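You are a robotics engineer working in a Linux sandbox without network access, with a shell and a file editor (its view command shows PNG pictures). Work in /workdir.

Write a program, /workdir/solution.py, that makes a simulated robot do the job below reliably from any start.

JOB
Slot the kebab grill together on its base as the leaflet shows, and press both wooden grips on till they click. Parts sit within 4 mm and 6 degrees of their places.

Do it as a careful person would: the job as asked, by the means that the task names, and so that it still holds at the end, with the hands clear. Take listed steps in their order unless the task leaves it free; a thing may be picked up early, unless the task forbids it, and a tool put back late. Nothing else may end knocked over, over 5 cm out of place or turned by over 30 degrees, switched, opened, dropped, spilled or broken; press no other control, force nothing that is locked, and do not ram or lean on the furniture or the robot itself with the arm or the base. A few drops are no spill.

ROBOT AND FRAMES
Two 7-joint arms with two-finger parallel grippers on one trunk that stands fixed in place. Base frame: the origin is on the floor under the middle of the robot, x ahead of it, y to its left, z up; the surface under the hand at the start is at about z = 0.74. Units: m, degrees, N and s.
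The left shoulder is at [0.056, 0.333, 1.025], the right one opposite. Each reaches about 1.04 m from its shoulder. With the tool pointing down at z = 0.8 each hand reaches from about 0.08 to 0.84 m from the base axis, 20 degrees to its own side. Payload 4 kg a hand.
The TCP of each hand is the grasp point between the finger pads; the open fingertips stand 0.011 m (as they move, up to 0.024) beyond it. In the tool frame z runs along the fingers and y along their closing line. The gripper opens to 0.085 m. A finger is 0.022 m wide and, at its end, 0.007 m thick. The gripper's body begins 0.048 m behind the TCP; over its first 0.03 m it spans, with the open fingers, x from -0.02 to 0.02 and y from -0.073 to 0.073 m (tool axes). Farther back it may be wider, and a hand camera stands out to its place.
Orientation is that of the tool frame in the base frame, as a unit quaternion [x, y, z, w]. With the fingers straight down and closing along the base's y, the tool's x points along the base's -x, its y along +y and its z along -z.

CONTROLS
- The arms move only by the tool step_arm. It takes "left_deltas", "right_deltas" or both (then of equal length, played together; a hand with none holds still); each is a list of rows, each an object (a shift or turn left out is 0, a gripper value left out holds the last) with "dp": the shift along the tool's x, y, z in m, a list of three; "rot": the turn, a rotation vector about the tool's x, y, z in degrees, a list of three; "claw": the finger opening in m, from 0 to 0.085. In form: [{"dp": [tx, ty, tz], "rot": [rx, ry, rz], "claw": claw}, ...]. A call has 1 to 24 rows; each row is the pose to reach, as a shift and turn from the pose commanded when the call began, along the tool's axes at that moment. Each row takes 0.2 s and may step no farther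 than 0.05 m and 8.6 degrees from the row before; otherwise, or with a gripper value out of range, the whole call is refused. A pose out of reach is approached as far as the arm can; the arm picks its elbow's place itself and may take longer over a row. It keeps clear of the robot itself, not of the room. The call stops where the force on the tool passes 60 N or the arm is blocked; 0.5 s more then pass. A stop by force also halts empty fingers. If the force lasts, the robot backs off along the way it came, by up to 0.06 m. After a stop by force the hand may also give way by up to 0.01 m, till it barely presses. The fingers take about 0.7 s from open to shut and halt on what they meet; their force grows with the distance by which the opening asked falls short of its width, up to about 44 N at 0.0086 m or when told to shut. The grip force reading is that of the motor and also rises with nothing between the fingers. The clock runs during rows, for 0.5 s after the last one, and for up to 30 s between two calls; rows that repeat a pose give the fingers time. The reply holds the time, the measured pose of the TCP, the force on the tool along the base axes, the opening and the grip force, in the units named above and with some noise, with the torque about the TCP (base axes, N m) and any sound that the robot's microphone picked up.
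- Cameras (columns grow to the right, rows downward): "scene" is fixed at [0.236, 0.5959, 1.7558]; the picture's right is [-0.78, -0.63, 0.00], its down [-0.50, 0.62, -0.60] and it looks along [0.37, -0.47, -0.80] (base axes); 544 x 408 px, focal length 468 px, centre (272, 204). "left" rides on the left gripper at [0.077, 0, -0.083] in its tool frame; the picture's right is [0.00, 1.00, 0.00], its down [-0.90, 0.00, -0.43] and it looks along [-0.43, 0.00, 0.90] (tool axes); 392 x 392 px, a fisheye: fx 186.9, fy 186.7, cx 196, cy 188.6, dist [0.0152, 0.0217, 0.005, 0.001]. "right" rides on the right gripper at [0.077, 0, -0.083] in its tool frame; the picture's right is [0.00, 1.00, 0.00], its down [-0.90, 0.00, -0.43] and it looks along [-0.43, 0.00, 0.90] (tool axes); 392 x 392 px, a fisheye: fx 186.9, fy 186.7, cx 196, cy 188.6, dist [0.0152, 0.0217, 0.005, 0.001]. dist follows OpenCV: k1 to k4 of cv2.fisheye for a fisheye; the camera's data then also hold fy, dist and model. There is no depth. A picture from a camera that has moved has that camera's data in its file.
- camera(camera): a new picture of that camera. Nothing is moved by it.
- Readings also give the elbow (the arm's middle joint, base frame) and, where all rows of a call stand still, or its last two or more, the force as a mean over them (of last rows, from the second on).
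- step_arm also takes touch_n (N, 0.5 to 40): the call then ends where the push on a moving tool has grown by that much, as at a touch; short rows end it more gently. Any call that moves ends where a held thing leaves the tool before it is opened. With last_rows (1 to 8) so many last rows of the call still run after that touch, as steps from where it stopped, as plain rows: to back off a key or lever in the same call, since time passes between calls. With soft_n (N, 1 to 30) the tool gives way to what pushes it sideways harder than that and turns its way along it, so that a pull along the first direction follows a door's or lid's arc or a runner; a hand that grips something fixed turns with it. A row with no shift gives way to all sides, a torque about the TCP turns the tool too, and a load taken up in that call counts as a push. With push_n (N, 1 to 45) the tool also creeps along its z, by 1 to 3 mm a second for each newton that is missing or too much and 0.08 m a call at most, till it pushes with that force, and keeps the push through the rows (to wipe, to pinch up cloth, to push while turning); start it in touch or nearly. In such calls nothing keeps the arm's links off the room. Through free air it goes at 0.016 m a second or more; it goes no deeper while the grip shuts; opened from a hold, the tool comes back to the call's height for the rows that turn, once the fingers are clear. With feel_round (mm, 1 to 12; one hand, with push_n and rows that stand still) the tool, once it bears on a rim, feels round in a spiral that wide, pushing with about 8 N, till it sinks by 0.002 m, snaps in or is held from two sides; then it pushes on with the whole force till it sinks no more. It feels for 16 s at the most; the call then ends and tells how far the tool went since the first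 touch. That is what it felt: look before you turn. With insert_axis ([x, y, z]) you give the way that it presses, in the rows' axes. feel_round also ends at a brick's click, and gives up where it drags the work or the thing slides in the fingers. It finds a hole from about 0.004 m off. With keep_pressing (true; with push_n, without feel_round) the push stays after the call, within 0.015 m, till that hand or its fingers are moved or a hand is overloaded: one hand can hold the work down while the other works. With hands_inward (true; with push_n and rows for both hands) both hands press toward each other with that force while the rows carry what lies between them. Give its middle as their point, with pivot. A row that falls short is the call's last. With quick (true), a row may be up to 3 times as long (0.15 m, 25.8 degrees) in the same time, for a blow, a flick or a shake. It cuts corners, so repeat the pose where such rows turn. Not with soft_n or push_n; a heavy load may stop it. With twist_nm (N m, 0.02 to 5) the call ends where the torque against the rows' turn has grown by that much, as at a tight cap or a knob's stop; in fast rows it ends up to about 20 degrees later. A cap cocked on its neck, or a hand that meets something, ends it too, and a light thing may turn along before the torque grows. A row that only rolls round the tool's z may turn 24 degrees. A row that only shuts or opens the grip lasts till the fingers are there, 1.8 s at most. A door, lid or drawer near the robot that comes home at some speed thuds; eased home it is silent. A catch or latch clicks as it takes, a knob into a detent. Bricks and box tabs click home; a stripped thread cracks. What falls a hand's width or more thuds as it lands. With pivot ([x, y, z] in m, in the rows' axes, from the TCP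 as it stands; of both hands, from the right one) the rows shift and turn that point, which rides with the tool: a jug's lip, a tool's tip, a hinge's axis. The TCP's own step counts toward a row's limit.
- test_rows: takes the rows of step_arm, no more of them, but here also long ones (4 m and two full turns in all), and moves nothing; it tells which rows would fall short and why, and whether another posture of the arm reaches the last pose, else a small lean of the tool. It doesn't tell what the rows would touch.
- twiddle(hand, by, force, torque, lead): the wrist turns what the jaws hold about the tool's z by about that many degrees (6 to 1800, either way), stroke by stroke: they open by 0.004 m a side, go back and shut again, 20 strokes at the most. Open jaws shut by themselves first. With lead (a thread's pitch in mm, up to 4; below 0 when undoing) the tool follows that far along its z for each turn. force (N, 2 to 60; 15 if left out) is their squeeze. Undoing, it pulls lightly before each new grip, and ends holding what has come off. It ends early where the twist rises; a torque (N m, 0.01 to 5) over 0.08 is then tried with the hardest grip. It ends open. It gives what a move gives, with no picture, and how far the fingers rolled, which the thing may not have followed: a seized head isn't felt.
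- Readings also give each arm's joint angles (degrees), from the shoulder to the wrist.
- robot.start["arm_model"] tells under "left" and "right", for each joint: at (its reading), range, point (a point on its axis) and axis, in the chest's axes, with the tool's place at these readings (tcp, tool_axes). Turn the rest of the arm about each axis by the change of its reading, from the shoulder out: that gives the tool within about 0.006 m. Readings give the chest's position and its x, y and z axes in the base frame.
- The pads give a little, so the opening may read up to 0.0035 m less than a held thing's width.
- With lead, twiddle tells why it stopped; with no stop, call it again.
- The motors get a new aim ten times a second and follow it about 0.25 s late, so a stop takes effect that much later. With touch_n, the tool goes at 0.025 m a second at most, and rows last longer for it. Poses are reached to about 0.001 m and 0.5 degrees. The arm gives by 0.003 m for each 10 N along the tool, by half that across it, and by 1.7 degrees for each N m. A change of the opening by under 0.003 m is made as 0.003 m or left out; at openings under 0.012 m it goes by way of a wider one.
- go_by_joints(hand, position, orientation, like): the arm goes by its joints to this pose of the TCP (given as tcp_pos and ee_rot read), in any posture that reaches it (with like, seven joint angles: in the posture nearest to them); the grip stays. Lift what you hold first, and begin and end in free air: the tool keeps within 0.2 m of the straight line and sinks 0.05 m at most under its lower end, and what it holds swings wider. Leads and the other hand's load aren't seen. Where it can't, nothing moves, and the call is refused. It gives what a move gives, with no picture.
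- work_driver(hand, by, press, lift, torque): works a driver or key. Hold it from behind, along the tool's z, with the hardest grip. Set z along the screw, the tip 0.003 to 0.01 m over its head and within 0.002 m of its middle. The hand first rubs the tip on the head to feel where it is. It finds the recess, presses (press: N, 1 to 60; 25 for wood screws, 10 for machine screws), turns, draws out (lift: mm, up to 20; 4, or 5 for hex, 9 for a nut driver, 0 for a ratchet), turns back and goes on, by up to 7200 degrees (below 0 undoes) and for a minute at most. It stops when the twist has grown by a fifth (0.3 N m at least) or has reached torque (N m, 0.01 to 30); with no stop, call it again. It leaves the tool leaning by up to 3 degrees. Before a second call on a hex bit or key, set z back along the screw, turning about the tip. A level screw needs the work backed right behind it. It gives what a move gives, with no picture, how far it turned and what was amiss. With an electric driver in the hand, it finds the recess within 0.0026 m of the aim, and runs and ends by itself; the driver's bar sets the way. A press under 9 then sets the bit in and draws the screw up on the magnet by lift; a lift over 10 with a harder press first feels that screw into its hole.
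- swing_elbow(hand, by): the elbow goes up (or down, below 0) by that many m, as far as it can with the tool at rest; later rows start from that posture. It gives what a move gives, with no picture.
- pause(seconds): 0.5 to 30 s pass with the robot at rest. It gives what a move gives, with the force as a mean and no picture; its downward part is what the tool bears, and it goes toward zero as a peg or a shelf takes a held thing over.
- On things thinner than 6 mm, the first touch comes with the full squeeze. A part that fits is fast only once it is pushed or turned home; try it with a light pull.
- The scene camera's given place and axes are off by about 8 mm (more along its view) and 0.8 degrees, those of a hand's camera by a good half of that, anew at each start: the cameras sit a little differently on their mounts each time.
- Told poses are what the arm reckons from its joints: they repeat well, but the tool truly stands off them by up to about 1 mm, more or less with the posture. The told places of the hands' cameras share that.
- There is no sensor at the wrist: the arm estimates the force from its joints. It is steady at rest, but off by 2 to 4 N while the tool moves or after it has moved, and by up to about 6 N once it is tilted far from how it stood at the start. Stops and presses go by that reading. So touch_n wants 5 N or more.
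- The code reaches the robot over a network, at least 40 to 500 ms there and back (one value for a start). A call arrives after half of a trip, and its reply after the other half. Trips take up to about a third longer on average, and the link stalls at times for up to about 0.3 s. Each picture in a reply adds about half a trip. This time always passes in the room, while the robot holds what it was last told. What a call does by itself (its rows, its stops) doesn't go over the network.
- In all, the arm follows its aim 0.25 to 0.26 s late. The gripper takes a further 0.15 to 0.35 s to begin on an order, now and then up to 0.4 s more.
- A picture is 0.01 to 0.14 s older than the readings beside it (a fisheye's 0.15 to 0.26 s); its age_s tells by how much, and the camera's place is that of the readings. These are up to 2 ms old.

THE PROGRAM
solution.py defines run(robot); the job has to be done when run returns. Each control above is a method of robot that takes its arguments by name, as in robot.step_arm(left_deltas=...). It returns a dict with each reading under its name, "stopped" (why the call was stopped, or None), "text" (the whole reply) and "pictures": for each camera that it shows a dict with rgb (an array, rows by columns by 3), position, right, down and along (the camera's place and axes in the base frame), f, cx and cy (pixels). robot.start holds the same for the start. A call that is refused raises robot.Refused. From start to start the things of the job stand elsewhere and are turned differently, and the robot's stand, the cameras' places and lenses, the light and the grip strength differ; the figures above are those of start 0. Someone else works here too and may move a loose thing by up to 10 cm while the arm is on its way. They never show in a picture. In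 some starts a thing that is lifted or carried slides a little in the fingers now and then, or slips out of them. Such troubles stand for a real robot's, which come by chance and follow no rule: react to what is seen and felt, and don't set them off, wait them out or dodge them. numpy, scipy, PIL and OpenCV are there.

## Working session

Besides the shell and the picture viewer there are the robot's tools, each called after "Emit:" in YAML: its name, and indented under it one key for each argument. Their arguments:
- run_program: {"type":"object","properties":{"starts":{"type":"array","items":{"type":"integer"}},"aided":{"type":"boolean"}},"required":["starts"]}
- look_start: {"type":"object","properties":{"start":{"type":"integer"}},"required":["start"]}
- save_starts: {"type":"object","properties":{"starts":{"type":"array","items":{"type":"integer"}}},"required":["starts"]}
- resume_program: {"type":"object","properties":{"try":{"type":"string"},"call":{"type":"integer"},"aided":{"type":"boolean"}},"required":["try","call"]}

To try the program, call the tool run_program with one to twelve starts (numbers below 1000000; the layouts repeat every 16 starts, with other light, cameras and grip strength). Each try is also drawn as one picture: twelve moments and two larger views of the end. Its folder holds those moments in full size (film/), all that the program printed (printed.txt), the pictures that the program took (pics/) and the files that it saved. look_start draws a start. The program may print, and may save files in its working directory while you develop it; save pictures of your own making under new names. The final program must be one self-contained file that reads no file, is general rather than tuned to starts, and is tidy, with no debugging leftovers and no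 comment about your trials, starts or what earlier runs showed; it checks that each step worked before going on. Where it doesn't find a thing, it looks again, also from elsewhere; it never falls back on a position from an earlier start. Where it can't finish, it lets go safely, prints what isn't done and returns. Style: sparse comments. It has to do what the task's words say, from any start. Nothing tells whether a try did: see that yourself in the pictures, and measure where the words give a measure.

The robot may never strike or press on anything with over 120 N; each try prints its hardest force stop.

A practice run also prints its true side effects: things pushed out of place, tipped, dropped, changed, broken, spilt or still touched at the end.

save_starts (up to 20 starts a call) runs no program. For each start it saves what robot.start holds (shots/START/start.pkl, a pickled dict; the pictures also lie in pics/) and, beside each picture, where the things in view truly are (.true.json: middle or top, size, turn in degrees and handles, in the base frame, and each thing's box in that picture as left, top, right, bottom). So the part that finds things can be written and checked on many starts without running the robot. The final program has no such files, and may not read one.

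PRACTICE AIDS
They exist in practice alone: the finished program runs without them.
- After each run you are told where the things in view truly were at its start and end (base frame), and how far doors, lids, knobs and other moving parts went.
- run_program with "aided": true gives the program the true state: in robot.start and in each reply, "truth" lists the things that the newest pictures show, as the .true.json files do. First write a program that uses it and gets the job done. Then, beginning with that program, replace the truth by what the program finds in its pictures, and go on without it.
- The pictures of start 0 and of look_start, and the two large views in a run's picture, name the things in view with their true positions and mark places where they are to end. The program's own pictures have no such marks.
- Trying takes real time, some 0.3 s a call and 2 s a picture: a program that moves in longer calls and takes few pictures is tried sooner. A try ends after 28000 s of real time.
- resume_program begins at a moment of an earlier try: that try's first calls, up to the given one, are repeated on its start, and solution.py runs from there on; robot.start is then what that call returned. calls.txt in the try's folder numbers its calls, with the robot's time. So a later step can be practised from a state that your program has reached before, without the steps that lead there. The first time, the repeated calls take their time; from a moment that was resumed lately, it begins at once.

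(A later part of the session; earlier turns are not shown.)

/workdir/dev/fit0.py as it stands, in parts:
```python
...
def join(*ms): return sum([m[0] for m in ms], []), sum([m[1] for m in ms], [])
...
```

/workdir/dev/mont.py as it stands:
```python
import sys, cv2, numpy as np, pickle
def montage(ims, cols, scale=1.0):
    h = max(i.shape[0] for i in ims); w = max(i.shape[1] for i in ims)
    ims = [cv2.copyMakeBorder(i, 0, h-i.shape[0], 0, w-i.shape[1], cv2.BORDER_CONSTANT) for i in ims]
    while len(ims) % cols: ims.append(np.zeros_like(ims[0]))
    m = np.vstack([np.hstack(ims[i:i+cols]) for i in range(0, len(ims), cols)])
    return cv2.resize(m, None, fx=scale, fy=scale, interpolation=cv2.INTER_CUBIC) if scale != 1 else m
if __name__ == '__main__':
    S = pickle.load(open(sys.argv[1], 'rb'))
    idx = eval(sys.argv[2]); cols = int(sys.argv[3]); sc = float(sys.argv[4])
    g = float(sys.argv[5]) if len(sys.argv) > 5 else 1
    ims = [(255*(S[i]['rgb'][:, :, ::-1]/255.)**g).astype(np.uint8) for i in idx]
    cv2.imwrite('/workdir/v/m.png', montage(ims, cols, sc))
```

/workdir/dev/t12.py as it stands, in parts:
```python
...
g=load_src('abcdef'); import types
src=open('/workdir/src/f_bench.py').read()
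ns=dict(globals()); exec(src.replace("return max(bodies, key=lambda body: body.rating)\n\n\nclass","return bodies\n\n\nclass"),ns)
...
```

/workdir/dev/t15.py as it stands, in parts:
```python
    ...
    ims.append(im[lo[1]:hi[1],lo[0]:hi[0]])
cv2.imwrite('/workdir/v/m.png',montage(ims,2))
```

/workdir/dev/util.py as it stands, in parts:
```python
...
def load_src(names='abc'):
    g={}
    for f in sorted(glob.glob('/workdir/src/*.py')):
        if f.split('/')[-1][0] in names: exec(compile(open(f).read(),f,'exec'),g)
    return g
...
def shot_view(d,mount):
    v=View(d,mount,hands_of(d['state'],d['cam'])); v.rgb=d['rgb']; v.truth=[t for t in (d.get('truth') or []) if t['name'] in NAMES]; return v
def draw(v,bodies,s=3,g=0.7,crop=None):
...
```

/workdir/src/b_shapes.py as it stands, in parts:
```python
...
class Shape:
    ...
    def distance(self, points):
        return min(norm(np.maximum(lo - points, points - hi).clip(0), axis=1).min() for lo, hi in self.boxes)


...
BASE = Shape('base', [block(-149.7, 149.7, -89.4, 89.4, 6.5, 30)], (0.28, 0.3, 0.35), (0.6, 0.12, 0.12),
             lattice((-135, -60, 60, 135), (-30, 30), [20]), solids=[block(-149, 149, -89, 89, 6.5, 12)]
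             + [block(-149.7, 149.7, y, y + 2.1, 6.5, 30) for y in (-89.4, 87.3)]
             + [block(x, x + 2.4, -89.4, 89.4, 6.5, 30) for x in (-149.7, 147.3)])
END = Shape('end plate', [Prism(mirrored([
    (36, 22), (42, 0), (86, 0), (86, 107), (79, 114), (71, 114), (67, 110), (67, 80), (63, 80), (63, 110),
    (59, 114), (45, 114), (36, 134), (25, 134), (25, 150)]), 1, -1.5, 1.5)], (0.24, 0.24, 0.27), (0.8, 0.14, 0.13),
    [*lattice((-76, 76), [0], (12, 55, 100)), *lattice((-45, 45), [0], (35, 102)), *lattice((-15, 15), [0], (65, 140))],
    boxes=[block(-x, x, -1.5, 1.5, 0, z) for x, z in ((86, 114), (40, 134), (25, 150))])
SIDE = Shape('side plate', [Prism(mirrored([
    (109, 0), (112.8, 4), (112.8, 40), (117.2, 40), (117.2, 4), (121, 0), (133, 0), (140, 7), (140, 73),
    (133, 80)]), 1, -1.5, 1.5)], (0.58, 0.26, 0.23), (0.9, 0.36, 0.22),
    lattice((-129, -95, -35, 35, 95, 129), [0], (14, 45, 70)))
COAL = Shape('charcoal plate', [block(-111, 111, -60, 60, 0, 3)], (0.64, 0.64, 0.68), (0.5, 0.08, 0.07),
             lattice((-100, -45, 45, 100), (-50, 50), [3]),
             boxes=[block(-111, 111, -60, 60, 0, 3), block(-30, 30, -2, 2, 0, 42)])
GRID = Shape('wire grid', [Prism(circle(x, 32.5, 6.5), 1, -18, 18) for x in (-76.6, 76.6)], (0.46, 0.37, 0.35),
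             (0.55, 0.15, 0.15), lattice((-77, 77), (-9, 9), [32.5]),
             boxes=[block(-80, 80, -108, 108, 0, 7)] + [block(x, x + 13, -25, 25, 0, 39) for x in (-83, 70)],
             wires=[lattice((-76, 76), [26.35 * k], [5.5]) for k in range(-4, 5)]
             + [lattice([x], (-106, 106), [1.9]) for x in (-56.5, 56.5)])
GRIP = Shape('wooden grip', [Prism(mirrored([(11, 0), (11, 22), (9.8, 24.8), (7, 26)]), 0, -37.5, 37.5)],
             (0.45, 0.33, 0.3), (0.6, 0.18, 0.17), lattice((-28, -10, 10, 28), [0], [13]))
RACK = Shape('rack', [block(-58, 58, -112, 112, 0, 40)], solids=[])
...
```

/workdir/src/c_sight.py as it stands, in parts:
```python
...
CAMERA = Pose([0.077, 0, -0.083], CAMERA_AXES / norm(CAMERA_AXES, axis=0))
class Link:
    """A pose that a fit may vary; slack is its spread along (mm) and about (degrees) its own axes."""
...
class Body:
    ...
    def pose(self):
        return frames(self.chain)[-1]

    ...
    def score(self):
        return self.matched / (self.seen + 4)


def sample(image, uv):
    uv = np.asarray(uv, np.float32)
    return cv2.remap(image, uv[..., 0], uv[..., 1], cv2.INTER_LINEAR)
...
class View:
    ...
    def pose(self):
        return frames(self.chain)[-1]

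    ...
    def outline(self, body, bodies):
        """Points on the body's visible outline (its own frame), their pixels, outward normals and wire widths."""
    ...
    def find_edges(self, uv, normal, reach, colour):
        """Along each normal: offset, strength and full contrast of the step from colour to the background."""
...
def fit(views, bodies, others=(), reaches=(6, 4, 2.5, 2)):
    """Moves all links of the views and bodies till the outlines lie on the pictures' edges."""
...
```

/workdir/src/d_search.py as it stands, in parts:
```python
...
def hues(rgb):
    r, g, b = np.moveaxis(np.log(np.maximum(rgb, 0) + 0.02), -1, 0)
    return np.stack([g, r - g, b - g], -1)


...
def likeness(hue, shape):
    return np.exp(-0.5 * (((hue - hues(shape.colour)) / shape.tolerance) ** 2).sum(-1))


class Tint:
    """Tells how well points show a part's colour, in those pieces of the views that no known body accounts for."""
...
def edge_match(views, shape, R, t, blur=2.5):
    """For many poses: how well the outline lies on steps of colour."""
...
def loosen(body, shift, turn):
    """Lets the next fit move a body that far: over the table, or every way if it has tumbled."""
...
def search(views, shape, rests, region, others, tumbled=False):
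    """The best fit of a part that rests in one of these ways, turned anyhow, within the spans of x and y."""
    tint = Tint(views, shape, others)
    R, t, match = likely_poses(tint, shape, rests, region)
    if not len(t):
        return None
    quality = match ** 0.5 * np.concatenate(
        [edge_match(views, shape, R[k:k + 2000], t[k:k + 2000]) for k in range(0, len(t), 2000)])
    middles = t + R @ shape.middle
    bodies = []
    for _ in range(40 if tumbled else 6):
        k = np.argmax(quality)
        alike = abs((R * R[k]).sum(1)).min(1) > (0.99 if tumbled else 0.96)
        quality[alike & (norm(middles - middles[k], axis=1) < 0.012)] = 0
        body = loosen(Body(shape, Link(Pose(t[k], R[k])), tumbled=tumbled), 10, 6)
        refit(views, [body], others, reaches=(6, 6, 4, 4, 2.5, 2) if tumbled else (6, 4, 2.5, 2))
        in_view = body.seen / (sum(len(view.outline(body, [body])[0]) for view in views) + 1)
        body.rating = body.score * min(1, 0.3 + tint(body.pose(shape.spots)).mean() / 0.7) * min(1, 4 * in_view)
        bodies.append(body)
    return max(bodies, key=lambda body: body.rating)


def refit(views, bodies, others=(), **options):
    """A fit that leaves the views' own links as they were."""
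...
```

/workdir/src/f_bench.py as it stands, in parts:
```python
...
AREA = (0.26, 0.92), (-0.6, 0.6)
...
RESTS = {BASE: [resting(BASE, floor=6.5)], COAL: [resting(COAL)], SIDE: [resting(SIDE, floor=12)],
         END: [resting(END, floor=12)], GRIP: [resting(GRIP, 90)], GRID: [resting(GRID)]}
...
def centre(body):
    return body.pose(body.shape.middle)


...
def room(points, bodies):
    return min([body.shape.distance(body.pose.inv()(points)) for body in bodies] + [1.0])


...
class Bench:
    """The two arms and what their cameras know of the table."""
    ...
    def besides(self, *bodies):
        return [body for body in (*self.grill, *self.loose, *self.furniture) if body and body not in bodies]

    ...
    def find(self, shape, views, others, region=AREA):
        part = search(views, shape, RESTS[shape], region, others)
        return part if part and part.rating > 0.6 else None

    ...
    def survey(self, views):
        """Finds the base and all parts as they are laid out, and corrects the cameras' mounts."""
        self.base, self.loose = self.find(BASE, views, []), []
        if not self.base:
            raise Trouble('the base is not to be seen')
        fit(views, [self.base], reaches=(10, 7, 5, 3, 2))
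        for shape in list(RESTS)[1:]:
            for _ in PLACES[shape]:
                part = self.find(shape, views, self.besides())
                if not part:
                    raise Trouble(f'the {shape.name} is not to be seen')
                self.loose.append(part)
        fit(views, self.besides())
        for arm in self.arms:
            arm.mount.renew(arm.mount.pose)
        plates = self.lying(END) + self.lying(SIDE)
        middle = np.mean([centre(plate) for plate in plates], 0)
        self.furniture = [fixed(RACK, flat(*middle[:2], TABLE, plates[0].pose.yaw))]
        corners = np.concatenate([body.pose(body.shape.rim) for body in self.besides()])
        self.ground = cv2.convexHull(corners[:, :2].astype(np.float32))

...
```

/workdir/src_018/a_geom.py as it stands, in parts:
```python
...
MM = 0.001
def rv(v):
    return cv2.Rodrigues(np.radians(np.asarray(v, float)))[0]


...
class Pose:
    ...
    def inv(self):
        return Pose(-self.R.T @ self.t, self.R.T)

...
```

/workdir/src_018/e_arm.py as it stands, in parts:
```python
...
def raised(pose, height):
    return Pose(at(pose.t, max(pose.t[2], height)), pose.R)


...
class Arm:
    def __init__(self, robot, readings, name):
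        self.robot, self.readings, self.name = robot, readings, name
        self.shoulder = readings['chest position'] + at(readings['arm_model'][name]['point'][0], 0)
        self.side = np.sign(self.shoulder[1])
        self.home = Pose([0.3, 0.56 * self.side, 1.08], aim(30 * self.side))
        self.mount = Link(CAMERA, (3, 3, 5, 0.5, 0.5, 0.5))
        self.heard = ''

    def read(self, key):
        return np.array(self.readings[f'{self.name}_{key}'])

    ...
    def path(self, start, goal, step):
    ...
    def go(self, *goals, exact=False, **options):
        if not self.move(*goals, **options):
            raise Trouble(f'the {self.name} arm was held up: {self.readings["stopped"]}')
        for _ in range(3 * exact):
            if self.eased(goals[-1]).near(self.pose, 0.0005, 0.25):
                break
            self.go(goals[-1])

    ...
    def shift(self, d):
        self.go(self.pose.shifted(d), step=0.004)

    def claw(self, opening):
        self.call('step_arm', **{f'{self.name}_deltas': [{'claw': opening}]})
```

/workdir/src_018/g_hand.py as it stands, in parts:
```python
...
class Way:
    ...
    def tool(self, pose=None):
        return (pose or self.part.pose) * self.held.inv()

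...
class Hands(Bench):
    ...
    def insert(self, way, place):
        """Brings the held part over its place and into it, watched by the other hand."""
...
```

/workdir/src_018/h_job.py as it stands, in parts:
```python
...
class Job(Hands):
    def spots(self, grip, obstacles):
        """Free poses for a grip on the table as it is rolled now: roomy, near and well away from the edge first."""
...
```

```bash
cd /workdir && cat dev/t13.py; cat > dev/t18.py <<'E'
# full survey on saved tours, with the current source
import sys,time,re; sys.path.insert(0,'/workdir/dev')
from util import *
globals().update({k:v for k,v in load_src('abcdef').items() if not k.startswith('__')})
import util; util.View=View; util.Link=Link
NAMES={'grill base':BASE,'grill end plate':END,'grill side plate':SIDE,'charcoal plate':COAL,'wire grid':GRID,'wooden grip':GRIP}
class A: pass
for run in sorted(glob.glob('/workdir/runs/'+sys.argv[1])):
    S=pickle.load(open(run+'/shots.pkl','rb'))[:8]
    b=Bench.__new__(Bench); b.base, b.fitted, b.loose, b.furniture = None, {}, [], []
    arms={n:A() for n in ('left','right')}
    for a in arms.values(): a.mount=Link(CAMERA,(3,3,5,.5,.5,.5))
    b.arms=list(arms.values()); views=[shot_view(d,arms[d['cam']].mount) for d in S]
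    T=[t for d in S for t in d['truth'] or []]
    try: b.survey(views)
    except Trouble as e: print('TROUBLE',e)
    out=[]
    for p in [b.base]+b.loose:
        e=min([norm(centre(p)-t['centre']) for t in T if NAMES.get(t['name']) is p.shape]+[9])
        out.append('%s %.2f/%.2f %.1f'%(p.shape.name[:4],p.rating,p.score,e*1000))
    print(run[-11:],' | '.join(out),flush=True)
E
export OMP_NUM_THREADS=1; (python3 dev/t18.py '018_start1*' > v/a.txt &  python3 dev/t18.py '018_start[23]*' > v/b.txt; wait); cat v/a.txt v/b.txt
```

```text
import sys,time; sys.path.insert(0,'/workdir/dev')
from util import *
RESTS = {BASE: [resting(BASE, floor=6.5)], COAL: [resting(COAL)], SIDE: [resting(SIDE, floor=12)],
         END: [resting(END, floor=12)], GRIP: [resting(GRIP, 90)], GRID: [resting(GRID)]}
AREA=(0.26,0.92),(-0.6,0.6)
for r in sys.argv[1:]:
    S=pickle.load(open(r+'/shots.pkl','rb'))
    M={c:Link(CAMERA,(3,3,5,.5,.5,.5)) for c in('left','right')}
    views=[shot_view(d,M[d['cam']]) for d in S[:8]]
    T={(t['name'],tuple(t['centre'])):t for v in views for t in v.truth}.values()
    found=[]; out=[]; t0=time.time()
    for sh in (BASE,COAL,SIDE,SIDE,END,END,GRIP,GRIP,GRID):
        b=search(views,sh,RESTS[sh],AREA,found)
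        if sh is BASE: fit(views,[b],reaches=(10,7,5,3,2))
        e=min(norm(b.pose(sh.middle)-t['centre']) for t in T if NAMES[t['name']] is sh)
        found.append(b); out.append('%s %.2f/%.0f'%(sh.name[:2],b.rating,e*1000))
    print(r[-7:],' '.join(out),'%.0fs'%(time.time()-t0),flush=True)
018_start10 base 0.91/0.95 0.8 | char 0.99/0.99 1.0 | side 0.83/0.83 1.9 | side 0.84/0.85 1.7 | end  0.83/0.82 1.9 | end  0.71/0.71 1.9 | wood 0.98/0.98 2.1 | wood 0.96/0.95 0.6 | wire 0.80/0.76 0.7
018_start16 base 0.96/0.92 0.4 | char 0.99/0.99 1.5 | side 0.86/0.85 1.2 | side 0.86/0.80 1.9 | end  0.86/0.72 1.4 | end  0.82/0.65 1.3 | wood 0.98/0.98 1.3 | wood 0.98/0.97 0.3 | wire 0.86/0.82 1.1
018_start17 base 0.99/0.99 0.8 | char 0.99/0.99 0.6 | side 0.80/0.79 2.7 | side 0.80/0.79 3.4 | end  0.77/0.76 2.4 | end  0.67/0.64 2.4 | wood 0.95/0.95 1.5 | wood 0.92/0.91 0.9 | wire 0.76/0.73 0.4
018_start18 base 0.97/0.97 1.2 | char 0.98/0.98 0.4 | side 0.83/0.82 2.0 | side 0.82/0.81 1.4 | end  0.89/0.83 1.9 | end  0.84/0.75 1.8 | wood 0.98/0.84 1.9 | wood 0.79/0.80 0.7 | wire 0.78/0.80 0.9
018_start19 base 0.97/0.97 1.8 | char 0.99/0.99 1.5 | side 0.87/0.87 1.6 | side 0.83/0.83 0.9 | end  0.86/0.91 1.4 | end  0.81/0.79 1.2 | wood 0.95/0.98 1.7 | wood 0.94/0.94 1.0 | wire 0.91/0.87 1.2
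018_start20 base 0.93/0.88 4.3 | char 0.99/0.99 2.8 | side 0.78/0.75 5.4 | side 0.80/0.75 1.3 | end  0.77/0.63 0.6 | end  0.66/0.61 0.7 | wood 0.98/0.97 2.5 | wood 0.71/0.62 8.6 | wire 0.75/0.69 3.3
018_start21 base 0.99/0.99 1.8 | char 0.99/0.99 0.7 | side 0.82/0.82 2.2 | side 0.82/0.80 1.9 | end  0.81/0.83 2.3 | end  0.74/0.72 2.1 | wood 0.96/0.96 1.4 | wood 0.96/0.96 2.1 | wire 0.87/0.86 1.0
018_start22 base 0.97/0.95 1.8 | char 0.99/0.99 0.7 | side 0.83/0.81 2.9 | side 0.81/0.80 2.1 | end  0.84/0.81 3.2 | end  0.81/0.79 2.9 | wood 0.98/0.98 1.5 | wood 0.97/0.97 3.0 | wire 0.80/0.76 2.0
018_start25 base 0.99/0.99 0.3 | char 0.99/0.99 1.2 | side 0.81/0.81 1.8 | side 0.80/0.79 2.2 | end  0.78/0.76 2.9 | end  0.74/0.71 3.0 | wood 0.97/0.97 1.4 | wood 0.95/0.95 1.0 | wire 0.79/0.80 1.2
018_start28 base 0.93/0.94 1.6 | char 0.99/0.99 0.7 | side 0.85/0.84 2.7 | side 0.84/0.83 2.3 | end  0.85/0.85 2.3 | end  0.69/0.73 2.4 | wood 0.95/0.95 0.7 | wood 0.86/0.96 0.1 | wire 0.79/0.76 0.5
018_start29 base 0.96/0.95 0.8 | char 0.99/0.99 1.0 | side 0.86/0.86 0.5 | side 0.86/0.85 0.7 | end  0.88/0.90 0.6 | end  0.84/0.83 0.4 | wood 0.97/0.98 1.4 | wood 0.97/0.96 0.5 | wire 0.82/0.81 1.4
018_start31 base 0.97/0.97 0.7 | char 0.99/0.99 2.3 | side 0.85/0.84 2.0 | side 0.76/0.70 0.8 | end  0.88/0.88 1.8 | end  0.79/0.78 1.7 | wood 0.97/0.98 1.8 | wood 0.97/0.96 1.3 | wire 0.81/0.76 1.7
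```

```bash
cd /workdir && head -30 runs/018_start20/log.txt | cut -c1-200; cat >> dev/t18.py <<'E'
    if len(sys.argv)>2:
        out=[]
        for sh in RESTS:
            p=search(views,sh,RESTS[sh],AREA,b.besides()); out.append('%s %s'%(sh.name[:4],p and '%.2f %s'%(p.rating,centre(p)[:2].round(2))))
        print('   false:',' | '.join(out),flush=True)
E
export OMP_NUM_THREADS=1; (python3 dev/t18.py '018_start1*' f > v/a.txt &  python3 dev/t18.py '018_start[23]*' f > v/b.txt; wait); cat v/a.txt v/b.txt | grep false
```

```text
 114.6  tour 0
 114.6  >survey 
 114.6     base[0.525 0.036 0.758] y177 0.89 err [0.1 4.5 0.4] t0/0
 114.6     char[ 0.437 -0.429  0.761] y93 0.99 err [-0.6  3.   0.1] t0/0
 114.6     side[0.403 0.285 0.792] y90 0.74 err [-1.  -5.4  0. ] t0/1
 114.6     side[0.467 0.291 0.792] y90 0.76 err [-1.1  1.2 -0. ] t0/1
 114.6     end [0.596 0.29  0.827] y90 0.64 err [ 0.4 -0.4  0.3] t0/0
 114.6     end [0.532 0.29  0.827] y90 0.58 err [-0.2  0.4  0. ] t0/0
 114.6     wood[ 0.502 -0.245  0.751] y125 0.97 err [0.5 2.7 0.1] t90/90
 114.6     wood[0.344 0.207 0.751] y149 0.64 err [-0.6  8.6 -0.3] t90/90
 114.6     wire[ 0.659 -0.25   0.759] y169 0.95 err [-0.2  2.6  0.3] t0/0
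 114.6  >install left end [0.596 0.29  0.827] y90 w3  lean0 c0.0 P[-0.115  0.     0.012] y90
 147.6    track [8] end [0.595 0.292 0.827] y90 end  0.84/104 err [-1.2  1.8  0.4] t0/0
 153.3    track [9] end [0.593 0.292 0.827] y90 end  0.82/80 err [-2.7  2.4  0.4] t0/1
 153.3    track [8, 9] end [0.594 0.292 0.827] y90 end  0.80/183 err [-1.9  2.1  0.5] t0/1
 164.2   <take left end [0.594 0.292 0.827] y90 w3  lean1 c0.0 gap 0.0027 force 24.4 span 0.565 [  5.  39.   2.  81.  -1.  61. -93.]
 176.2   <vantage P[ 0.44 -0.01  0.97] y90 cpu 0
 189.8    track [10, 11] base[0.528 0.03  0.759] y177 base 0.95/328 err [ 3.  -0.7  0.5] t0/0 play
 189.8   gauge #10 off [  5.4   1.2 -44.3] [-0.    0.45 -0.27] slid [-0.3  1.4  6. ] [0.4 0.1 0.1] end  0.74/113 base 0.98/319 err [ 1.4 -1.5  5.2] t1/0
 194.5    track [12, 13] base[0.528 0.03  0.759] y177 base 0.94/331 err [ 3.3 -1.2  0.7] t0/0 play
 194.5   gauge #12 off [ -0.2  -1.2 -39.9] [-0.3  -0.18 -0.14] slid [-0.   2.2  6.1] [ 0.5 -0.   0.2] end  0.75/112 base 0.98/317 err [ 2.2 -1.4  5.8] t0/1
 223.3   steps True 171.8:-7.1 168.2:-4.5 166.8:-3.5 174.5:-4.8 174.7:-4.9~ 173.4:-5.3 168.5:-6.0 166.5:-5.3 164.4:-6.2 163.1:-5.2 160.1:-6.5 159.0:-4.7 156.3:-4.6 155.1:-3.6 152.3:-2.8 160.5:-5.9 160
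 223.3   track [14, 15] base[0.528 0.03  0.759] y177 base 0.90/344 err [ 2.9 -1.4  0.8] t0/0 play
 230.5   track [16, 17] base[0.528 0.03  0.759] y177 base 0.98/298 end  0.85/143 err [ 3.  -1.1  1. ] t0/0 play [-0.7  0.1  0.2 -2.6 -0.  -0. ]
 237.8  >install left end [0.532 0.29  0.827] y90 w3  lean0 c0.0 P[0.115 0.    0.012] y90
 248.7    track [18] end [0.531 0.292 0.827] y90 end  0.81/101 err [-1.   2.3  0.1] t0/0
 254.5    track [19] end [0.53  0.292 0.827] y90 end  0.71/82 err [-2.5  2.2  0.1] t0/1
 254.5    track [18, 19] end [0.53  0.292 0.827] y90 end  0.77/182 err [-1.9  2.4  0.3] t0/0
 267.3   <take left end [0.53  0.292 0.827] y90 w3  lean0 c0.0 gap 0.0027 force 24.7 span 0.504 [  6.  32.   3.  95.  -1.  54. -93.]
 279.1   <vantage P[ 0.213 -0.004  0.97 ] y90 cpu 0
   false: base 0.25 [0.54 0.04] | char 0.69 [0.27 0.43] | side None | end  0.28 [ 0.81 -0.27] | wood 0.73 [0.51 0.33] | wire 0.55 [ 0.63 -0.34]
   false: base 0.44 [0.28 0.12] | char 0.63 [ 0.82 -0.21] | side None | end  0.25 [0.26 0.11] | wood 0.72 [0.57 0.33] | wire 0.61 [ 0.78 -0.26]
   false: base 0.17 [0.55 0.05] | char 0.62 [ 0.6  -0.28] | side 0.46 [0.47 0.37] | end  0.58 [0.59 0.39] | wood 0.54 [0.4  0.39] | wire 0.22 [0.92 0.45]
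   false: base 0.52 [0.28 0.1 ] | char 0.60 [ 0.74 -0.42] | side 0.43 [0.62 0.24] | end  0.36 [ 0.58 -0.  ] | wood 0.49 [0.57 0.28] | wire 0.60 [ 0.74 -0.42]
   false: base 0.52 [0.28 0.1 ] | char 0.78 [ 0.75 -0.42] | side None | end  0.42 [0.63 0.03] | wood 0.73 [0.62 0.28] | wire 0.63 [ 0.75 -0.42]
   false: base 0.22 [0.29 0.05] | char 0.66 [ 0.66 -0.25] | side None | end  0.57 [0.6  0.29] | wood 0.74 [0.56 0.23] | wire 0.53 [ 0.66 -0.25]
   false: base 0.61 [0.58 0.08] | char 0.76 [ 0.68 -0.37] | side None | end  0.54 [0.58 0.39] | wood 0.79 [0.51 0.39] | wire 0.14 [0.57 0.41]
   false: base 0.56 [0.28 0.14] | char 0.66 [ 0.84 -0.21] | side None | end  0.29 [0.59 0.07] | wood 0.56 [0.56 0.4 ] | wire 0.54 [ 0.8  -0.16]
   false: base 0.59 [0.6  0.13] | char 0.65 [ 0.69 -0.23] | side None | end  0.31 [ 0.86 -0.07] | wood 0.79 [0.51 0.44] | wire 0.16 [0.58 0.4 ]
   false: base 0.69 [ 0.6  -0.01] | char 0.60 [0.27 0.41] | side None | end  0.25 [0.26 0.29] | wood 0.81 [0.51 0.3 ] | wire 0.13 [ 0.79 -0.27]
   false: base 0.69 [0.72 0.04] | char 0.56 [ 0.76 -0.3 ] | side None | end  0.25 [0.26 0.1 ] | wood 0.76 [0.61 0.34] | wire 0.58 [ 0.76 -0.3 ]
   false: base 0.24 [0.3  0.11] | char 0.58 [ 0.67 -0.21] | side None | end  0.27 [ 0.89 -0.29] | wood 0.57 [0.5 0.3] | wire 0.54 [ 0.68 -0.21]
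```

```bash
cd /workdir && cat > dev/t19.py <<'E'
# features of true and false finds on saved first tours
import sys,time,re; sys.path.insert(0,'/workdir/dev')
from util import *
globals().update({k:v for k,v in load_src('abcdef').items() if not k.startswith('__')})
import util; util.View=View; util.Link=Link
class A: pass
def feats(views,p,others):
    refit(views,[p],others,reaches=(2,))
    t=Tint(views,p.shape,others); a=t(p.pose(p.shape.spots)).mean()
    t.maps=[(v,f*likeness(hues(v.image),p.shape),f) for v,l,f in t.maps]; u=t(p.pose(p.shape.spots)).mean()
    e=edge_match(views,p.shape,p.pose.R[None],p.pose.t[None])[0]
    strong=n=0
    for v in views:
        P,uv,nn,w=v.outline(p,[p]+others)
        if len(P):
            o,s,c=v.find_edges(uv,nn,2,p.shape.colour); m=(c>.15)&(w==0); n+=m.sum(); strong+=(m&(abs(o)<1)&(s>.25*c)).sum()
    return p.score,a,u,e,strong/(n+4),p.seen/(sum(len(v.outline(p,[p])[0]) for v in views)+1)
out=[]
for run in sorted(glob.glob('/workdir/runs/'+sys.argv[1])):
    S=pickle.load(open(run+'/shots.pkl','rb'))[:8]
    b=Bench.__new__(Bench); b.base, b.fitted, b.loose, b.furniture = None, {}, [], []
    arms={n:A() for n in ('left','right')}
    for a in arms.values(): a.mount=Link(CAMERA,(3,3,5,.5,.5,.5))
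    b.arms=list(arms.values()); views=[shot_view(d,arms[d['cam']].mount) for d in S]
    b.survey(views)
    for p in [b.base]+b.loose: out.append((p.shape.name,1,feats(views,p,b.besides(p))))
    for sh in RESTS:
        p=search(views,sh,RESTS[sh],AREA,b.besides())
        if p and not any(q.shape is sh and norm(centre(q)-centre(p))<.02 for q in b.besides()): out.append((sh.name,0,feats(views,p,b.besides())))
pickle.dump(out,open(sys.argv[2],'wb'))
E
export OMP_NUM_THREADS=1; (python3 dev/t19.py '018_start1*' v/a.pkl &  python3 dev/t19.py '018_start[23]*' v/b.pkl; wait); python3 - <<'E'
import pickle,numpy as np
np.set_printoptions(precision=2,suppress=True)
o=pickle.load(open('v/a.pkl','rb'))+pickle.load(open('v/b.pkl','rb'))
print('score tint undil edge strong inview')
for n in dict.fromkeys(x[0] for x in o):
    T=np.array([x[2] for x in o if x[0]==n and x[1]]); F=np.array([x[2] for x in o if x[0]==n and not x[1]])
    print(n,'true min',T.min(0),'med',np.median(T,0),'| false max',F.max(0) if len(F) else None,'med',np.median(F,0) if len(F) else None)
E
```

```text
score tint undil edge strong inview
base true min [0.87 0.86 0.8  0.95 0.86 0.95] med [0.96 0.9  0.85 0.97 0.95 1.  ] | false max [0.51 0.53 0.5  0.37 0.35 0.92] med [0.4  0.51 0.46 0.34 0.32 0.85]
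charcoal plate true min [0.98 0.77 0.72 0.77 0.61 0.99] med [0.99 0.87 0.83 0.92 0.89 1.  ] | false max [0.74 0.87 0.76 0.76 0.62 0.97] med [0.57 0.82 0.71 0.57 0.36 0.89]
side plate true min [0.7  0.66 0.57 0.68 0.66 0.96] med [0.82 0.75 0.66 0.75 0.78 0.98] | false max [0.56 0.28 0.28 0.53 0.53 0.77] med [0.56 0.28 0.28 0.53 0.53 0.77]
end plate true min [0.62 0.63 0.48 0.6  0.58 0.61] med [0.8  0.76 0.69 0.66 0.79 0.71] | false max [0.48 0.7  0.65 0.54 0.4  0.93] med [0.24 0.48 0.4  0.39 0.22 0.81]
wooden grip true min [0.51 0.53 0.48 0.6  0.48 0.7 ] med [0.96 0.82 0.75 0.99 0.95 1.01] | false max [0.76 0.82 0.55 0.65 0.79 0.74] med [0.61 0.58 0.46 0.56 0.61 0.44]
wire grid true min [0.68 0.85 0.66 0.99 0.78 0.94] med [0.78 0.92 0.83 1.   0.87 0.99] | false max [0.18 0.54 0.43 0.76 0.43 0.95] med [0.17 0.49 0.4  0.58 0.35 0.78]
```

```bash
cd /workdir && cat > dev/t20.py <<'E'
import sys,time,re; sys.path.insert(0,'/workdir/dev')
from util import *
globals().update({k:v for k,v in load_src('abcdef').items() if not k.startswith('__')})
import util; util.View=View; util.Link=Link
NAMES={'grill base':BASE,'grill end plate':END,'grill side plate':SIDE,'charcoal plate':COAL,'wire grid':GRID,'wooden grip':GRIP}
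class A: pass
run='/workdir/runs/'+sys.argv[1]
S=pickle.load(open(run+'/shots.pkl','rb'))[:8]
for i,d in enumerate(S): print(i,d['tag'],[(t['name'][-9:],t['centre'],t['yaw']) for t in d['truth'] if t['name'] in('grill base','wooden grip')])
b=Bench.__new__(Bench); b.base, b.fitted, b.loose, b.furniture = None, {}, [], []
arms={n:A() for n in ('left','right')}
for a in arms.values(): a.mount=Link(CAMERA,(3,3,5,.5,.5,.5))
b.arms=[]; views=[shot_view(d,arms[d['cam']].mount) for d in S]
T=[t for d in S for t in d['truth'] or []]
b.survey(views)
def rep():
    for a in arms.values(): print('mount',(a.mount.x*a.mount.sigma*[1e3,1e3,1e3,1,1,1]).round(2))
    for v in views: print(' tool',v.tool.x.round(1))
    for p in [b.base]+b.loose:
        e=min([centre(p)-t['centre'] for t in T if NAMES.get(t['name']) is p.shape],key=norm); print(p.shape.name,'%.2f'%p.score,(e*1000).round(1))
rep()
cv2.imwrite('/workdir/v/m.png',montage([draw(v,[b.base]+b.loose,s=1.5) for v in views],3))
for p in [b.base]+b.loose: loosen(p,10,6)
fit(views,[b.base]+b.loose,reaches=(10,7,5,4,3,2)); rep()
E
OMP_NUM_THREADS=1 python3 dev/t20.py 018_start20
```

```text
0 24 [('rill base', [0.525, 0.031, 0.758], 177.0), ('oden grip', [0.345, 0.198, 0.751], 62.0), ('oden grip', [0.501, -0.248, 0.751], 35.0)]
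1 35 [('rill base', [0.525, 0.031, 0.758], 177.0), ('oden grip', [0.345, 0.198, 0.751], 62.0), ('oden grip', [0.501, -0.248, 0.751], 35.0)]
2 43 [('rill base', [0.525, 0.031, 0.758], 177.0), ('oden grip', [0.345, 0.198, 0.751], 62.0), ('oden grip', [0.501, -0.248, 0.751], 35.0)]
3 59 [('rill base', [0.525, 0.031, 0.758], 177.0), ('oden grip', [0.345, 0.198, 0.751], 62.0), ('oden grip', [0.501, -0.248, 0.751], 35.0)]
4 74 [('rill base', [0.525, 0.031, 0.758], 177.0), ('oden grip', [0.345, 0.198, 0.751], 62.0), ('oden grip', [0.501, -0.248, 0.751], 35.0)]
5 85 [('rill base', [0.525, 0.031, 0.758], 177.0), ('oden grip', [0.345, 0.198, 0.751], 62.0), ('oden grip', [0.501, -0.248, 0.751], 35.0)]
6 91 [('rill base', [0.525, 0.031, 0.758], 177.0), ('oden grip', [0.345, 0.198, 0.751], 62.0), ('oden grip', [0.501, -0.248, 0.751], 35.0)]
7 107 [('rill base', [0.525, 0.031, 0.758], 177.0), ('oden grip', [0.345, 0.198, 0.751], 62.0), ('oden grip', [0.501, -0.248, 0.751], 35.0)]
mount [ 3.21  3.07 -8.32 -0.22  0.17 -0.23]
mount [ 0.71  0.97 -4.43 -0.51 -0.22  0.44]
 tool [-0.7  0.  -0.4  0.3 -0.8  0.2]
 tool [-2.5  2.1  0.  -0.5 -2.4 -1.1]
 tool [-1.4 -0.8  0.4 -0.2 -0.1  0.3]
 tool [ 4.5 -1.1 -0.3  0.5  3.3  0.6]
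 tool [ 0.1 -0.   0.1  0.4  0.6  0.8]
 tool [-1.6  0.7  1.   0.1 -1.5 -0.6]
 tool [ 0.9 -2.6 -0.7  1.   0.2  0.4]
 tool [ 0.7  2.  -0.5 -1.5  0.5 -0.4]
base 0.88 [0.1 4.3 0.4]
charcoal plate 0.99 [-0.5  2.7  0.2]
side plate 0.75 [-0.9 -5.3  0. ]
side plate 0.75 [-1.   0.7  0. ]
end plate 0.63 [ 0.4 -0.4  0.2]
end plate 0.61 [-0.1  0.6  0.1]
wooden grip 0.97 [0.5 2.4 0.2]
wooden grip 0.62 [-0.2  8.5 -0.3]
wire grid 0.69 [ 0.2  3.3 -0. ]
mount [ 5.41  4.28 -6.71 -0.11  0.26 -0.1 ]
mount [ 1.12  1.04 -3.42 -0.45 -0.17  0.43]
 tool [ 0.4 -0.  -0.5  0.2 -0.2  0.1]
 tool [ 1.2 -0.5  0.3 -0.   0.7 -0.3]
 tool [-0.6 -0.2  0.4 -0.  -0.3  0. ]
 tool [-1.1  1.  -0.4 -0.1 -0.1  0.2]
 tool [-0.2  1.1 -0.4 -0.8  0.1  0.2]
 tool [ 0.3 -0.1  0.9  0.9  0.3 -0.4]
 tool [ 1.  -0.3 -0.1 -0.3  0.3  0.5]
 tool [-1.2 -0.6 -0.5  0.2 -0.9 -0.1]
base 0.95 [-0.   1.2 -0.5]
charcoal plate 0.99 [-0.6  0.5  0.4]
side plate 0.79 [0.1 1.6 0.3]
side plate 0.80 [-0.2  2.   0. ]
end plate 0.74 [1.  1.5 0.3]
end plate 0.63 [0.6 1.3 0.2]
wooden grip 0.97 [0.5 0.2 0.4]
wooden grip 0.92 [-0.6  2.1 -0. ]
wire grid 0.70 [-0.1  0.8 -0.3]
```

View /workdir/v/m.png

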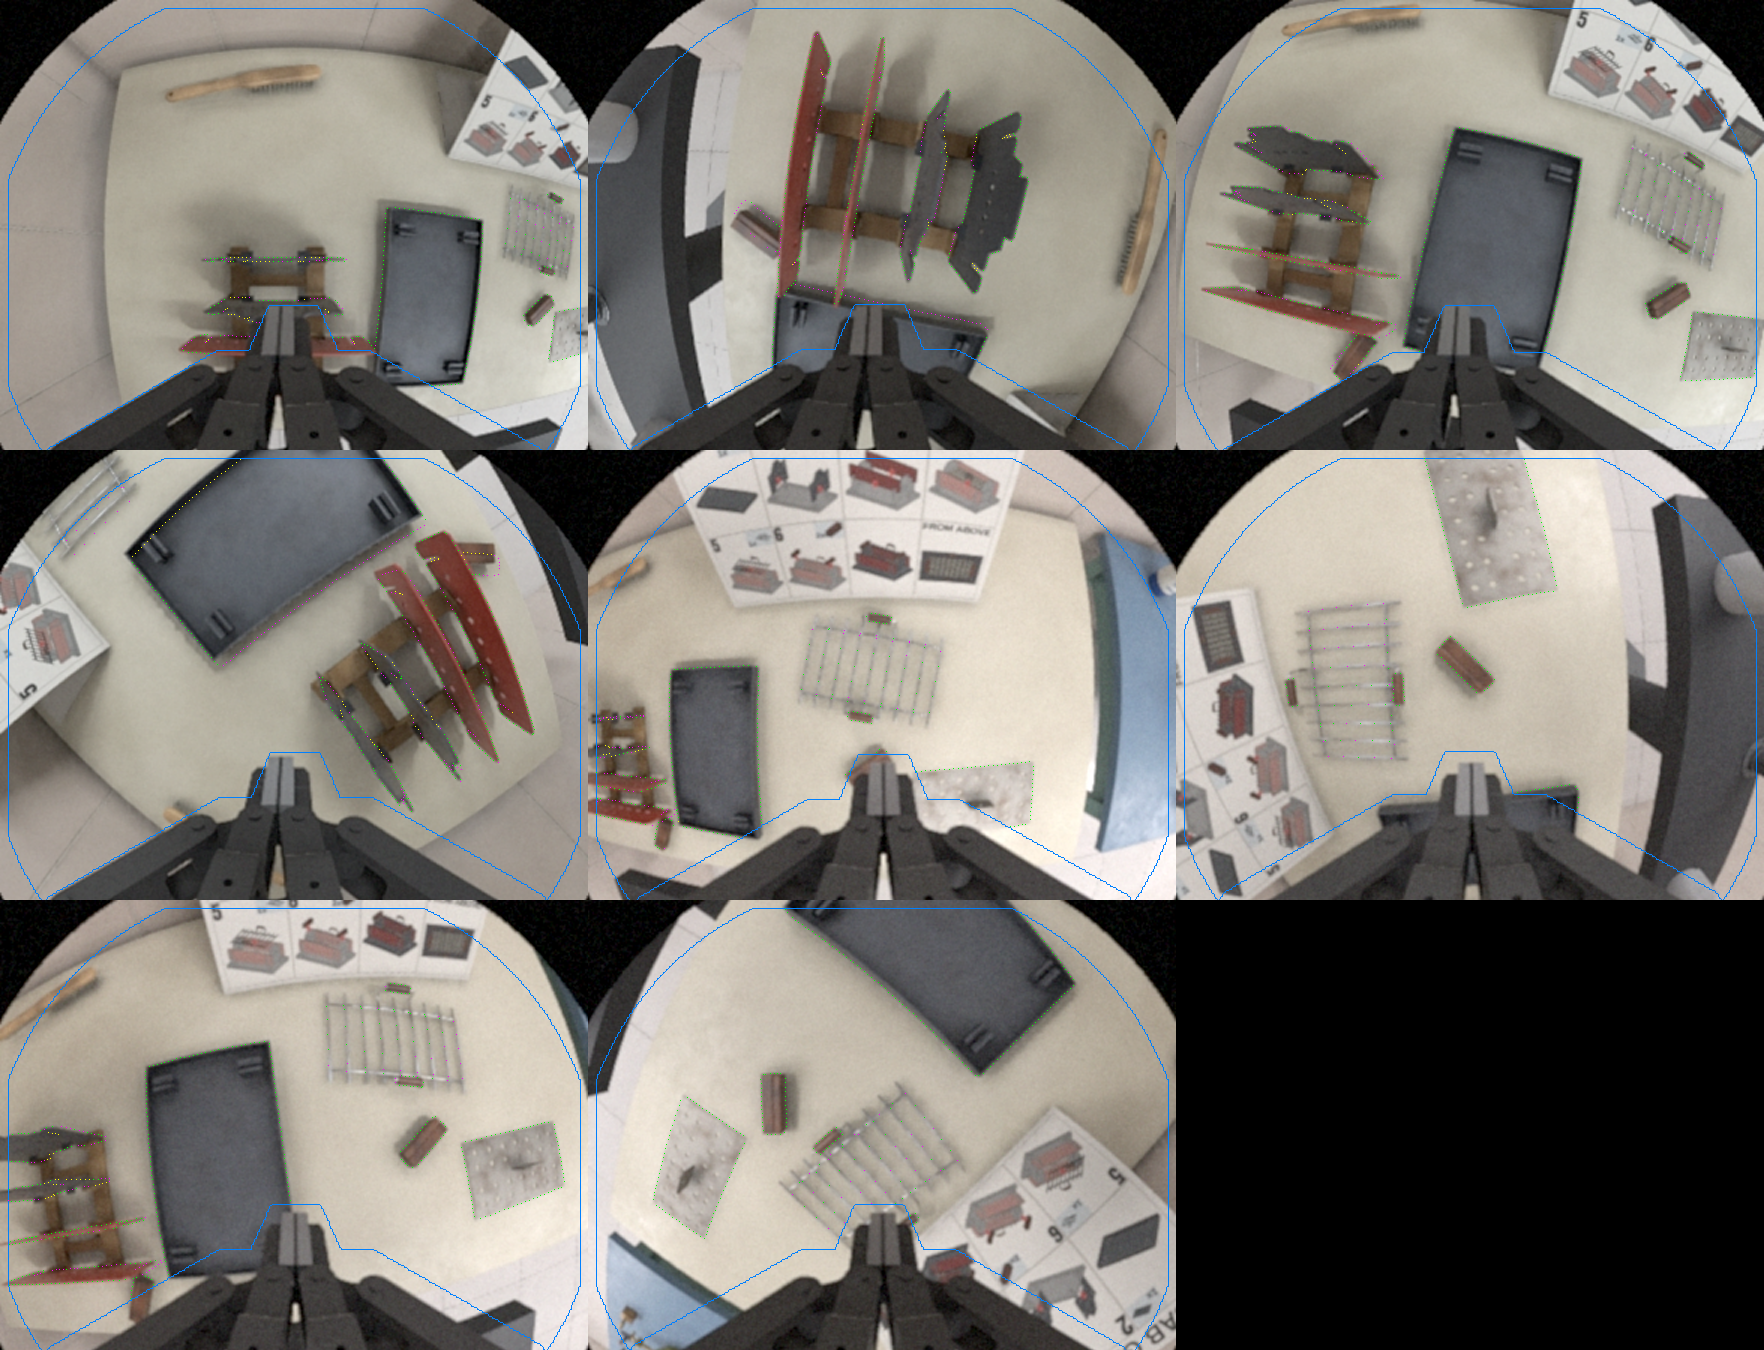

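```bash
cd /workdir && python3 - <<'E'
def sub(p,*pairs):
    s=open(p).read()
    for a,b in pairs:
        assert s.count(a)==1,(p,a,s.count(a))
        s=s.replace(a,b)
    open(p,'w').write(s)
sub('src/b_shapes.py',("""        return min(norm(np.maximum(lo - points, points - hi).clip(0), axis=1).min() for lo, hi in self.boxes)""",
"""        return np.min([norm(np.maximum(lo - points, points - hi).clip(0), axis=1) for lo, hi in self.boxes], 0)"""))
sub('src/f_bench.py',("body.shape.distance(body.pose.inv()(points)) for","body.distance(points).min() for"),
("""        fit(views, self.besides())
""","""        for _ in range(2):
            fit(views, self.besides(), reaches=(10, 7, 5, 4, 3, 2))
"""),("part.rating > 0.6 else None","part.rating > 0.55 else None"))
sub('src/c_sight.py',("""        return self.matched / (self.seen + 4)
""","""        return self.matched / (self.seen + 4)

    def distance(self, points):
        return self.shape.distance(self.pose.inv()(points))
"""))
sub('src/e_arm.py',("(3, 3, 5, 0.5, 0.5, 0.5)","(4, 4, 5, 0.5, 0.5, 0.5)"),
("""    def claw(self, opening):""",'''    def sink(self, goal):
        """Down to the goal in small steps, or till something bears the hand."""
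        self.shift(-2 * MM * Z)
        free = self.push
        for height in np.arange(goal.t[2], self.pose.t[2] - MM, 3 * MM)[::-1]:
            self.go(raised(goal, height))
            if self.push - free > 3.5:
                break

    def claw(self, opening):'''))
sub('src/d_search.py',("""    tint = Tint(views, shape, others)
    R, t, match""","""    def unoccupied(R, t):
        solid = [body for body in others if body.shape is not RACK or shape not in (END, SIDE)]
        return math.prod(body.distance(np.atleast_2d(t + R @ shape.spots.mean(0))) > 0 for body in solid)

    tint = Tint(views, shape, others)
    R, t, match"""),
("quality = match ** 0.5 * np","quality = match ** 0.5 * unoccupied(R, t) * np"),
("""        bodies.append(body)
    return max(bodies, key=lambda body: body.rating)
""","""        if unoccupied(body.pose.R, body.pose.t):
            bodies.append(body)
    return max(bodies, key=lambda body: body.rating, default=None)
"""))
E
python3 - <<'E'
p='/workdir/dev/t18.py'; s=open(p).read()
s=s.replace("for a in arms.values(): a.mount=Link(CAMERA,(3,3,5,.5,.5,.5))","for a in arms.values(): a.mount=Link(CAMERA*Pose(rng.normal(size=3)*P*[.0025,.0025,.0035],rv(rng.normal(size=3)*.3*P)),(4,4,5,.5,.5,.5))")
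s=s.replace("class A: pass","class A: pass\nimport os; P=float(os.environ.get('P',0)); rng=np.random.default_rng(1)")
open(p,'w').write(s)
E
export OMP_NUM_THREADS=1 P=1; (python3 dev/t18.py '018_start1*' f > v/a.txt &  python3 dev/t18.py '018_start[23]*' f > v/b.txt; wait); cat v/a.txt v/b.txt
```

```text
018_start10 base 0.90/0.95 0.8 | char 0.99/0.99 1.1 | side 0.83/0.84 1.9 | side 0.85/0.85 1.6 | end  0.83/0.83 1.9 | end  0.72/0.70 1.9 | wood 0.98/0.98 2.1 | wood 0.96/0.95 0.2 | wire 0.82/0.77 0.9
   false: base 0.25 [0.54 0.04] | char 0.69 [0.27 0.43] | side None | end  0.30 [ 0.81 -0.27] | wood 0.44 [0.48 0.44] | wire 0.56 [ 0.63 -0.34]
018_start16 base 0.96/0.94 0.4 | char 0.99/0.99 1.5 | side 0.86/0.86 1.6 | side 0.85/0.85 1.0 | end  0.88/0.88 1.3 | end  0.82/0.82 1.2 | wood 0.98/0.98 1.3 | wood 0.97/0.97 0.5 | wire 0.86/0.83 1.2
   false: base 0.47 [0.28 0.19] | char 0.56 [0.37 0.43] | side None | end  0.24 [0.26 0.11] | wood 0.43 [0.56 0.42] | wire 0.60 [ 0.78 -0.26]
018_start17 base 0.99/0.99 0.8 | char 0.98/0.98 0.6 | side 0.79/0.78 2.7 | side 0.78/0.78 3.5 | end  0.75/0.76 2.5 | end  0.67/0.64 2.5 | wood 0.95/0.95 1.1 | wood 0.92/0.92 1.3 | wire 0.77/0.75 0.4
   false: base 0.44 [ 0.31 -0.24] | char 0.45 [0.57 0.26] | side None | end  0.51 [ 0.31 -0.59] | wood 0.38 [0.92 0.37] | wire 0.38 [ 0.6  -0.29]
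018_start18 base 0.97/0.97 1.2 | char 0.98/0.98 0.7 | side 0.83/0.83 1.2 | side 0.82/0.82 0.7 | end  0.88/0.91 1.2 | end  0.81/0.81 1.0 | wood 0.98/0.98 1.7 | wood 0.79/0.81 0.5 | wire 0.78/0.81 0.2
   false: base 0.54 [0.28 0.1 ] | char 0.60 [0.32 0.36] | side None | end  0.25 [ 0.28 -0.12] | wood 0.45 [0.56 0.37] | wire 0.59 [ 0.74 -0.42]
018_start19 base 0.97/0.96 1.8 | char 0.99/0.99 1.5 | side 0.87/0.87 1.5 | side 0.83/0.83 0.8 | end  0.86/0.90 1.5 | end  0.83/0.80 1.2 | wood 0.98/0.98 1.8 | wood 0.93/0.94 1.1 | wire 0.90/0.86 1.2
   false: base 0.52 [0.28 0.1 ] | char 0.57 [0.37 0.41] | side None | end  0.39 [0.63 0.05] | wood 0.77 [0.72 0.23] | wire 0.58 [ 0.75 -0.42]
018_start20 base 0.94/0.95 1.3 | char 0.99/0.99 0.8 | side 0.79/0.79 1.6 | side 0.81/0.80 2.0 | end  0.77/0.74 1.8 | end  0.66/0.63 1.5 | wood 0.97/0.97 0.6 | wood 0.94/0.93 2.1 | wire 0.76/0.70 0.9
   false: base 0.27 [0.28 0.04] | char 0.47 [ 0.83 -0.1 ] | side None | end  0.27 [ 0.82 -0.33] | wood 0.84 [0.58 0.23] | wire 0.20 [0.42 0.21]
018_start21 base 0.95/0.99 1.8 | char 0.99/0.99 0.7 | side 0.83/0.82 2.2 | side 0.83/0.79 2.0 | end  0.82/0.83 2.4 | end  0.73/0.73 2.1 | wood 0.97/0.96 2.2 | wood 0.96/0.96 1.4 | wire 0.84/0.85 0.9
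   false: base 0.61 [0.58 0.08] | char 0.57 [0.27 0.44] | side None | end  0.21 [ 0.84 -0.2 ] | wood 0.49 [0.44 0.47] | wire 0.62 [ 0.67 -0.37]
018_start22 base 0.95/0.95 1.8 | char 0.99/0.99 0.7 | side 0.83/0.81 2.8 | side 0.79/0.79 2.0 | end  0.85/0.82 3.1 | end  0.80/0.80 2.8 | wood 0.98/0.98 1.5 | wood 0.95/0.96 2.9 | wire 0.79/0.76 2.1
   false: base 0.57 [0.28 0.14] | char 0.53 [0.37 0.46] | side None | end  0.50 [0.29 0.59] | wood 0.55 [0.59 0.54] | wire 0.55 [ 0.8  -0.16]
018_start25 base 0.99/0.99 0.3 | char 0.99/0.99 1.2 | side 0.81/0.81 1.9 | side 0.79/0.80 2.3 | end  0.79/0.75 2.8 | end  0.75/0.73 3.0 | wood 0.96/0.95 1.0 | wood 0.95/0.97 1.3 | wire 0.79/0.80 1.2
   false: base 0.59 [0.6  0.13] | char 0.50 [0.77 0.16] | side None | end  0.28 [ 0.86 -0.07] | wood 0.59 [0.48 0.54] | wire 0.14 [0.59 0.35]
018_start28 base 0.95/0.94 1.6 | char 0.99/0.99 0.7 | side 0.85/0.84 2.7 | side 0.84/0.84 2.3 | end  0.84/0.85 2.3 | end  0.68/0.72 2.4 | wood 0.97/0.96 0.2 | wood 0.95/0.95 0.6 | wire 0.79/0.77 0.5
   false: base 0.67 [ 0.6  -0.01] | char 0.60 [0.27 0.41] | side None | end  0.25 [0.26 0.11] | wood 0.47 [0.48 0.39] | wire 0.19 [ 0.88 -0.34]
018_start29 base 0.95/0.95 0.8 | char 0.99/0.99 1.1 | side 0.86/0.86 0.5 | side 0.85/0.86 0.8 | end  0.88/0.89 0.6 | end  0.85/0.83 0.5 | wood 0.97/0.97 0.5 | wood 0.97/0.98 1.3 | wire 0.83/0.81 1.4
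   false: base 0.61 [0.72 0.04] | char 0.53 [0.37 0.43] | side None | end  0.24 [0.25 0.1 ] | wood 0.48 [0.64 0.46] | wire 0.58 [ 0.76 -0.3 ]
018_start31 base 0.98/0.97 0.7 | char 0.99/0.99 2.4 | side 0.85/0.84 2.1 | side 0.77/0.71 0.8 | end  0.88/0.89 2.0 | end  0.78/0.78 1.9 | wood 0.97/0.98 1.9 | wood 0.96/0.96 1.3 | wire 0.81/0.76 1.7
   false: base 0.24 [0.3  0.11] | char 0.56 [ 0.92 -0.16] | side None | end  0.26 [ 0.89 -0.28] | wood 0.84 [0.67 0.28] | wire 0.57 [ 0.68 -0.21]
```

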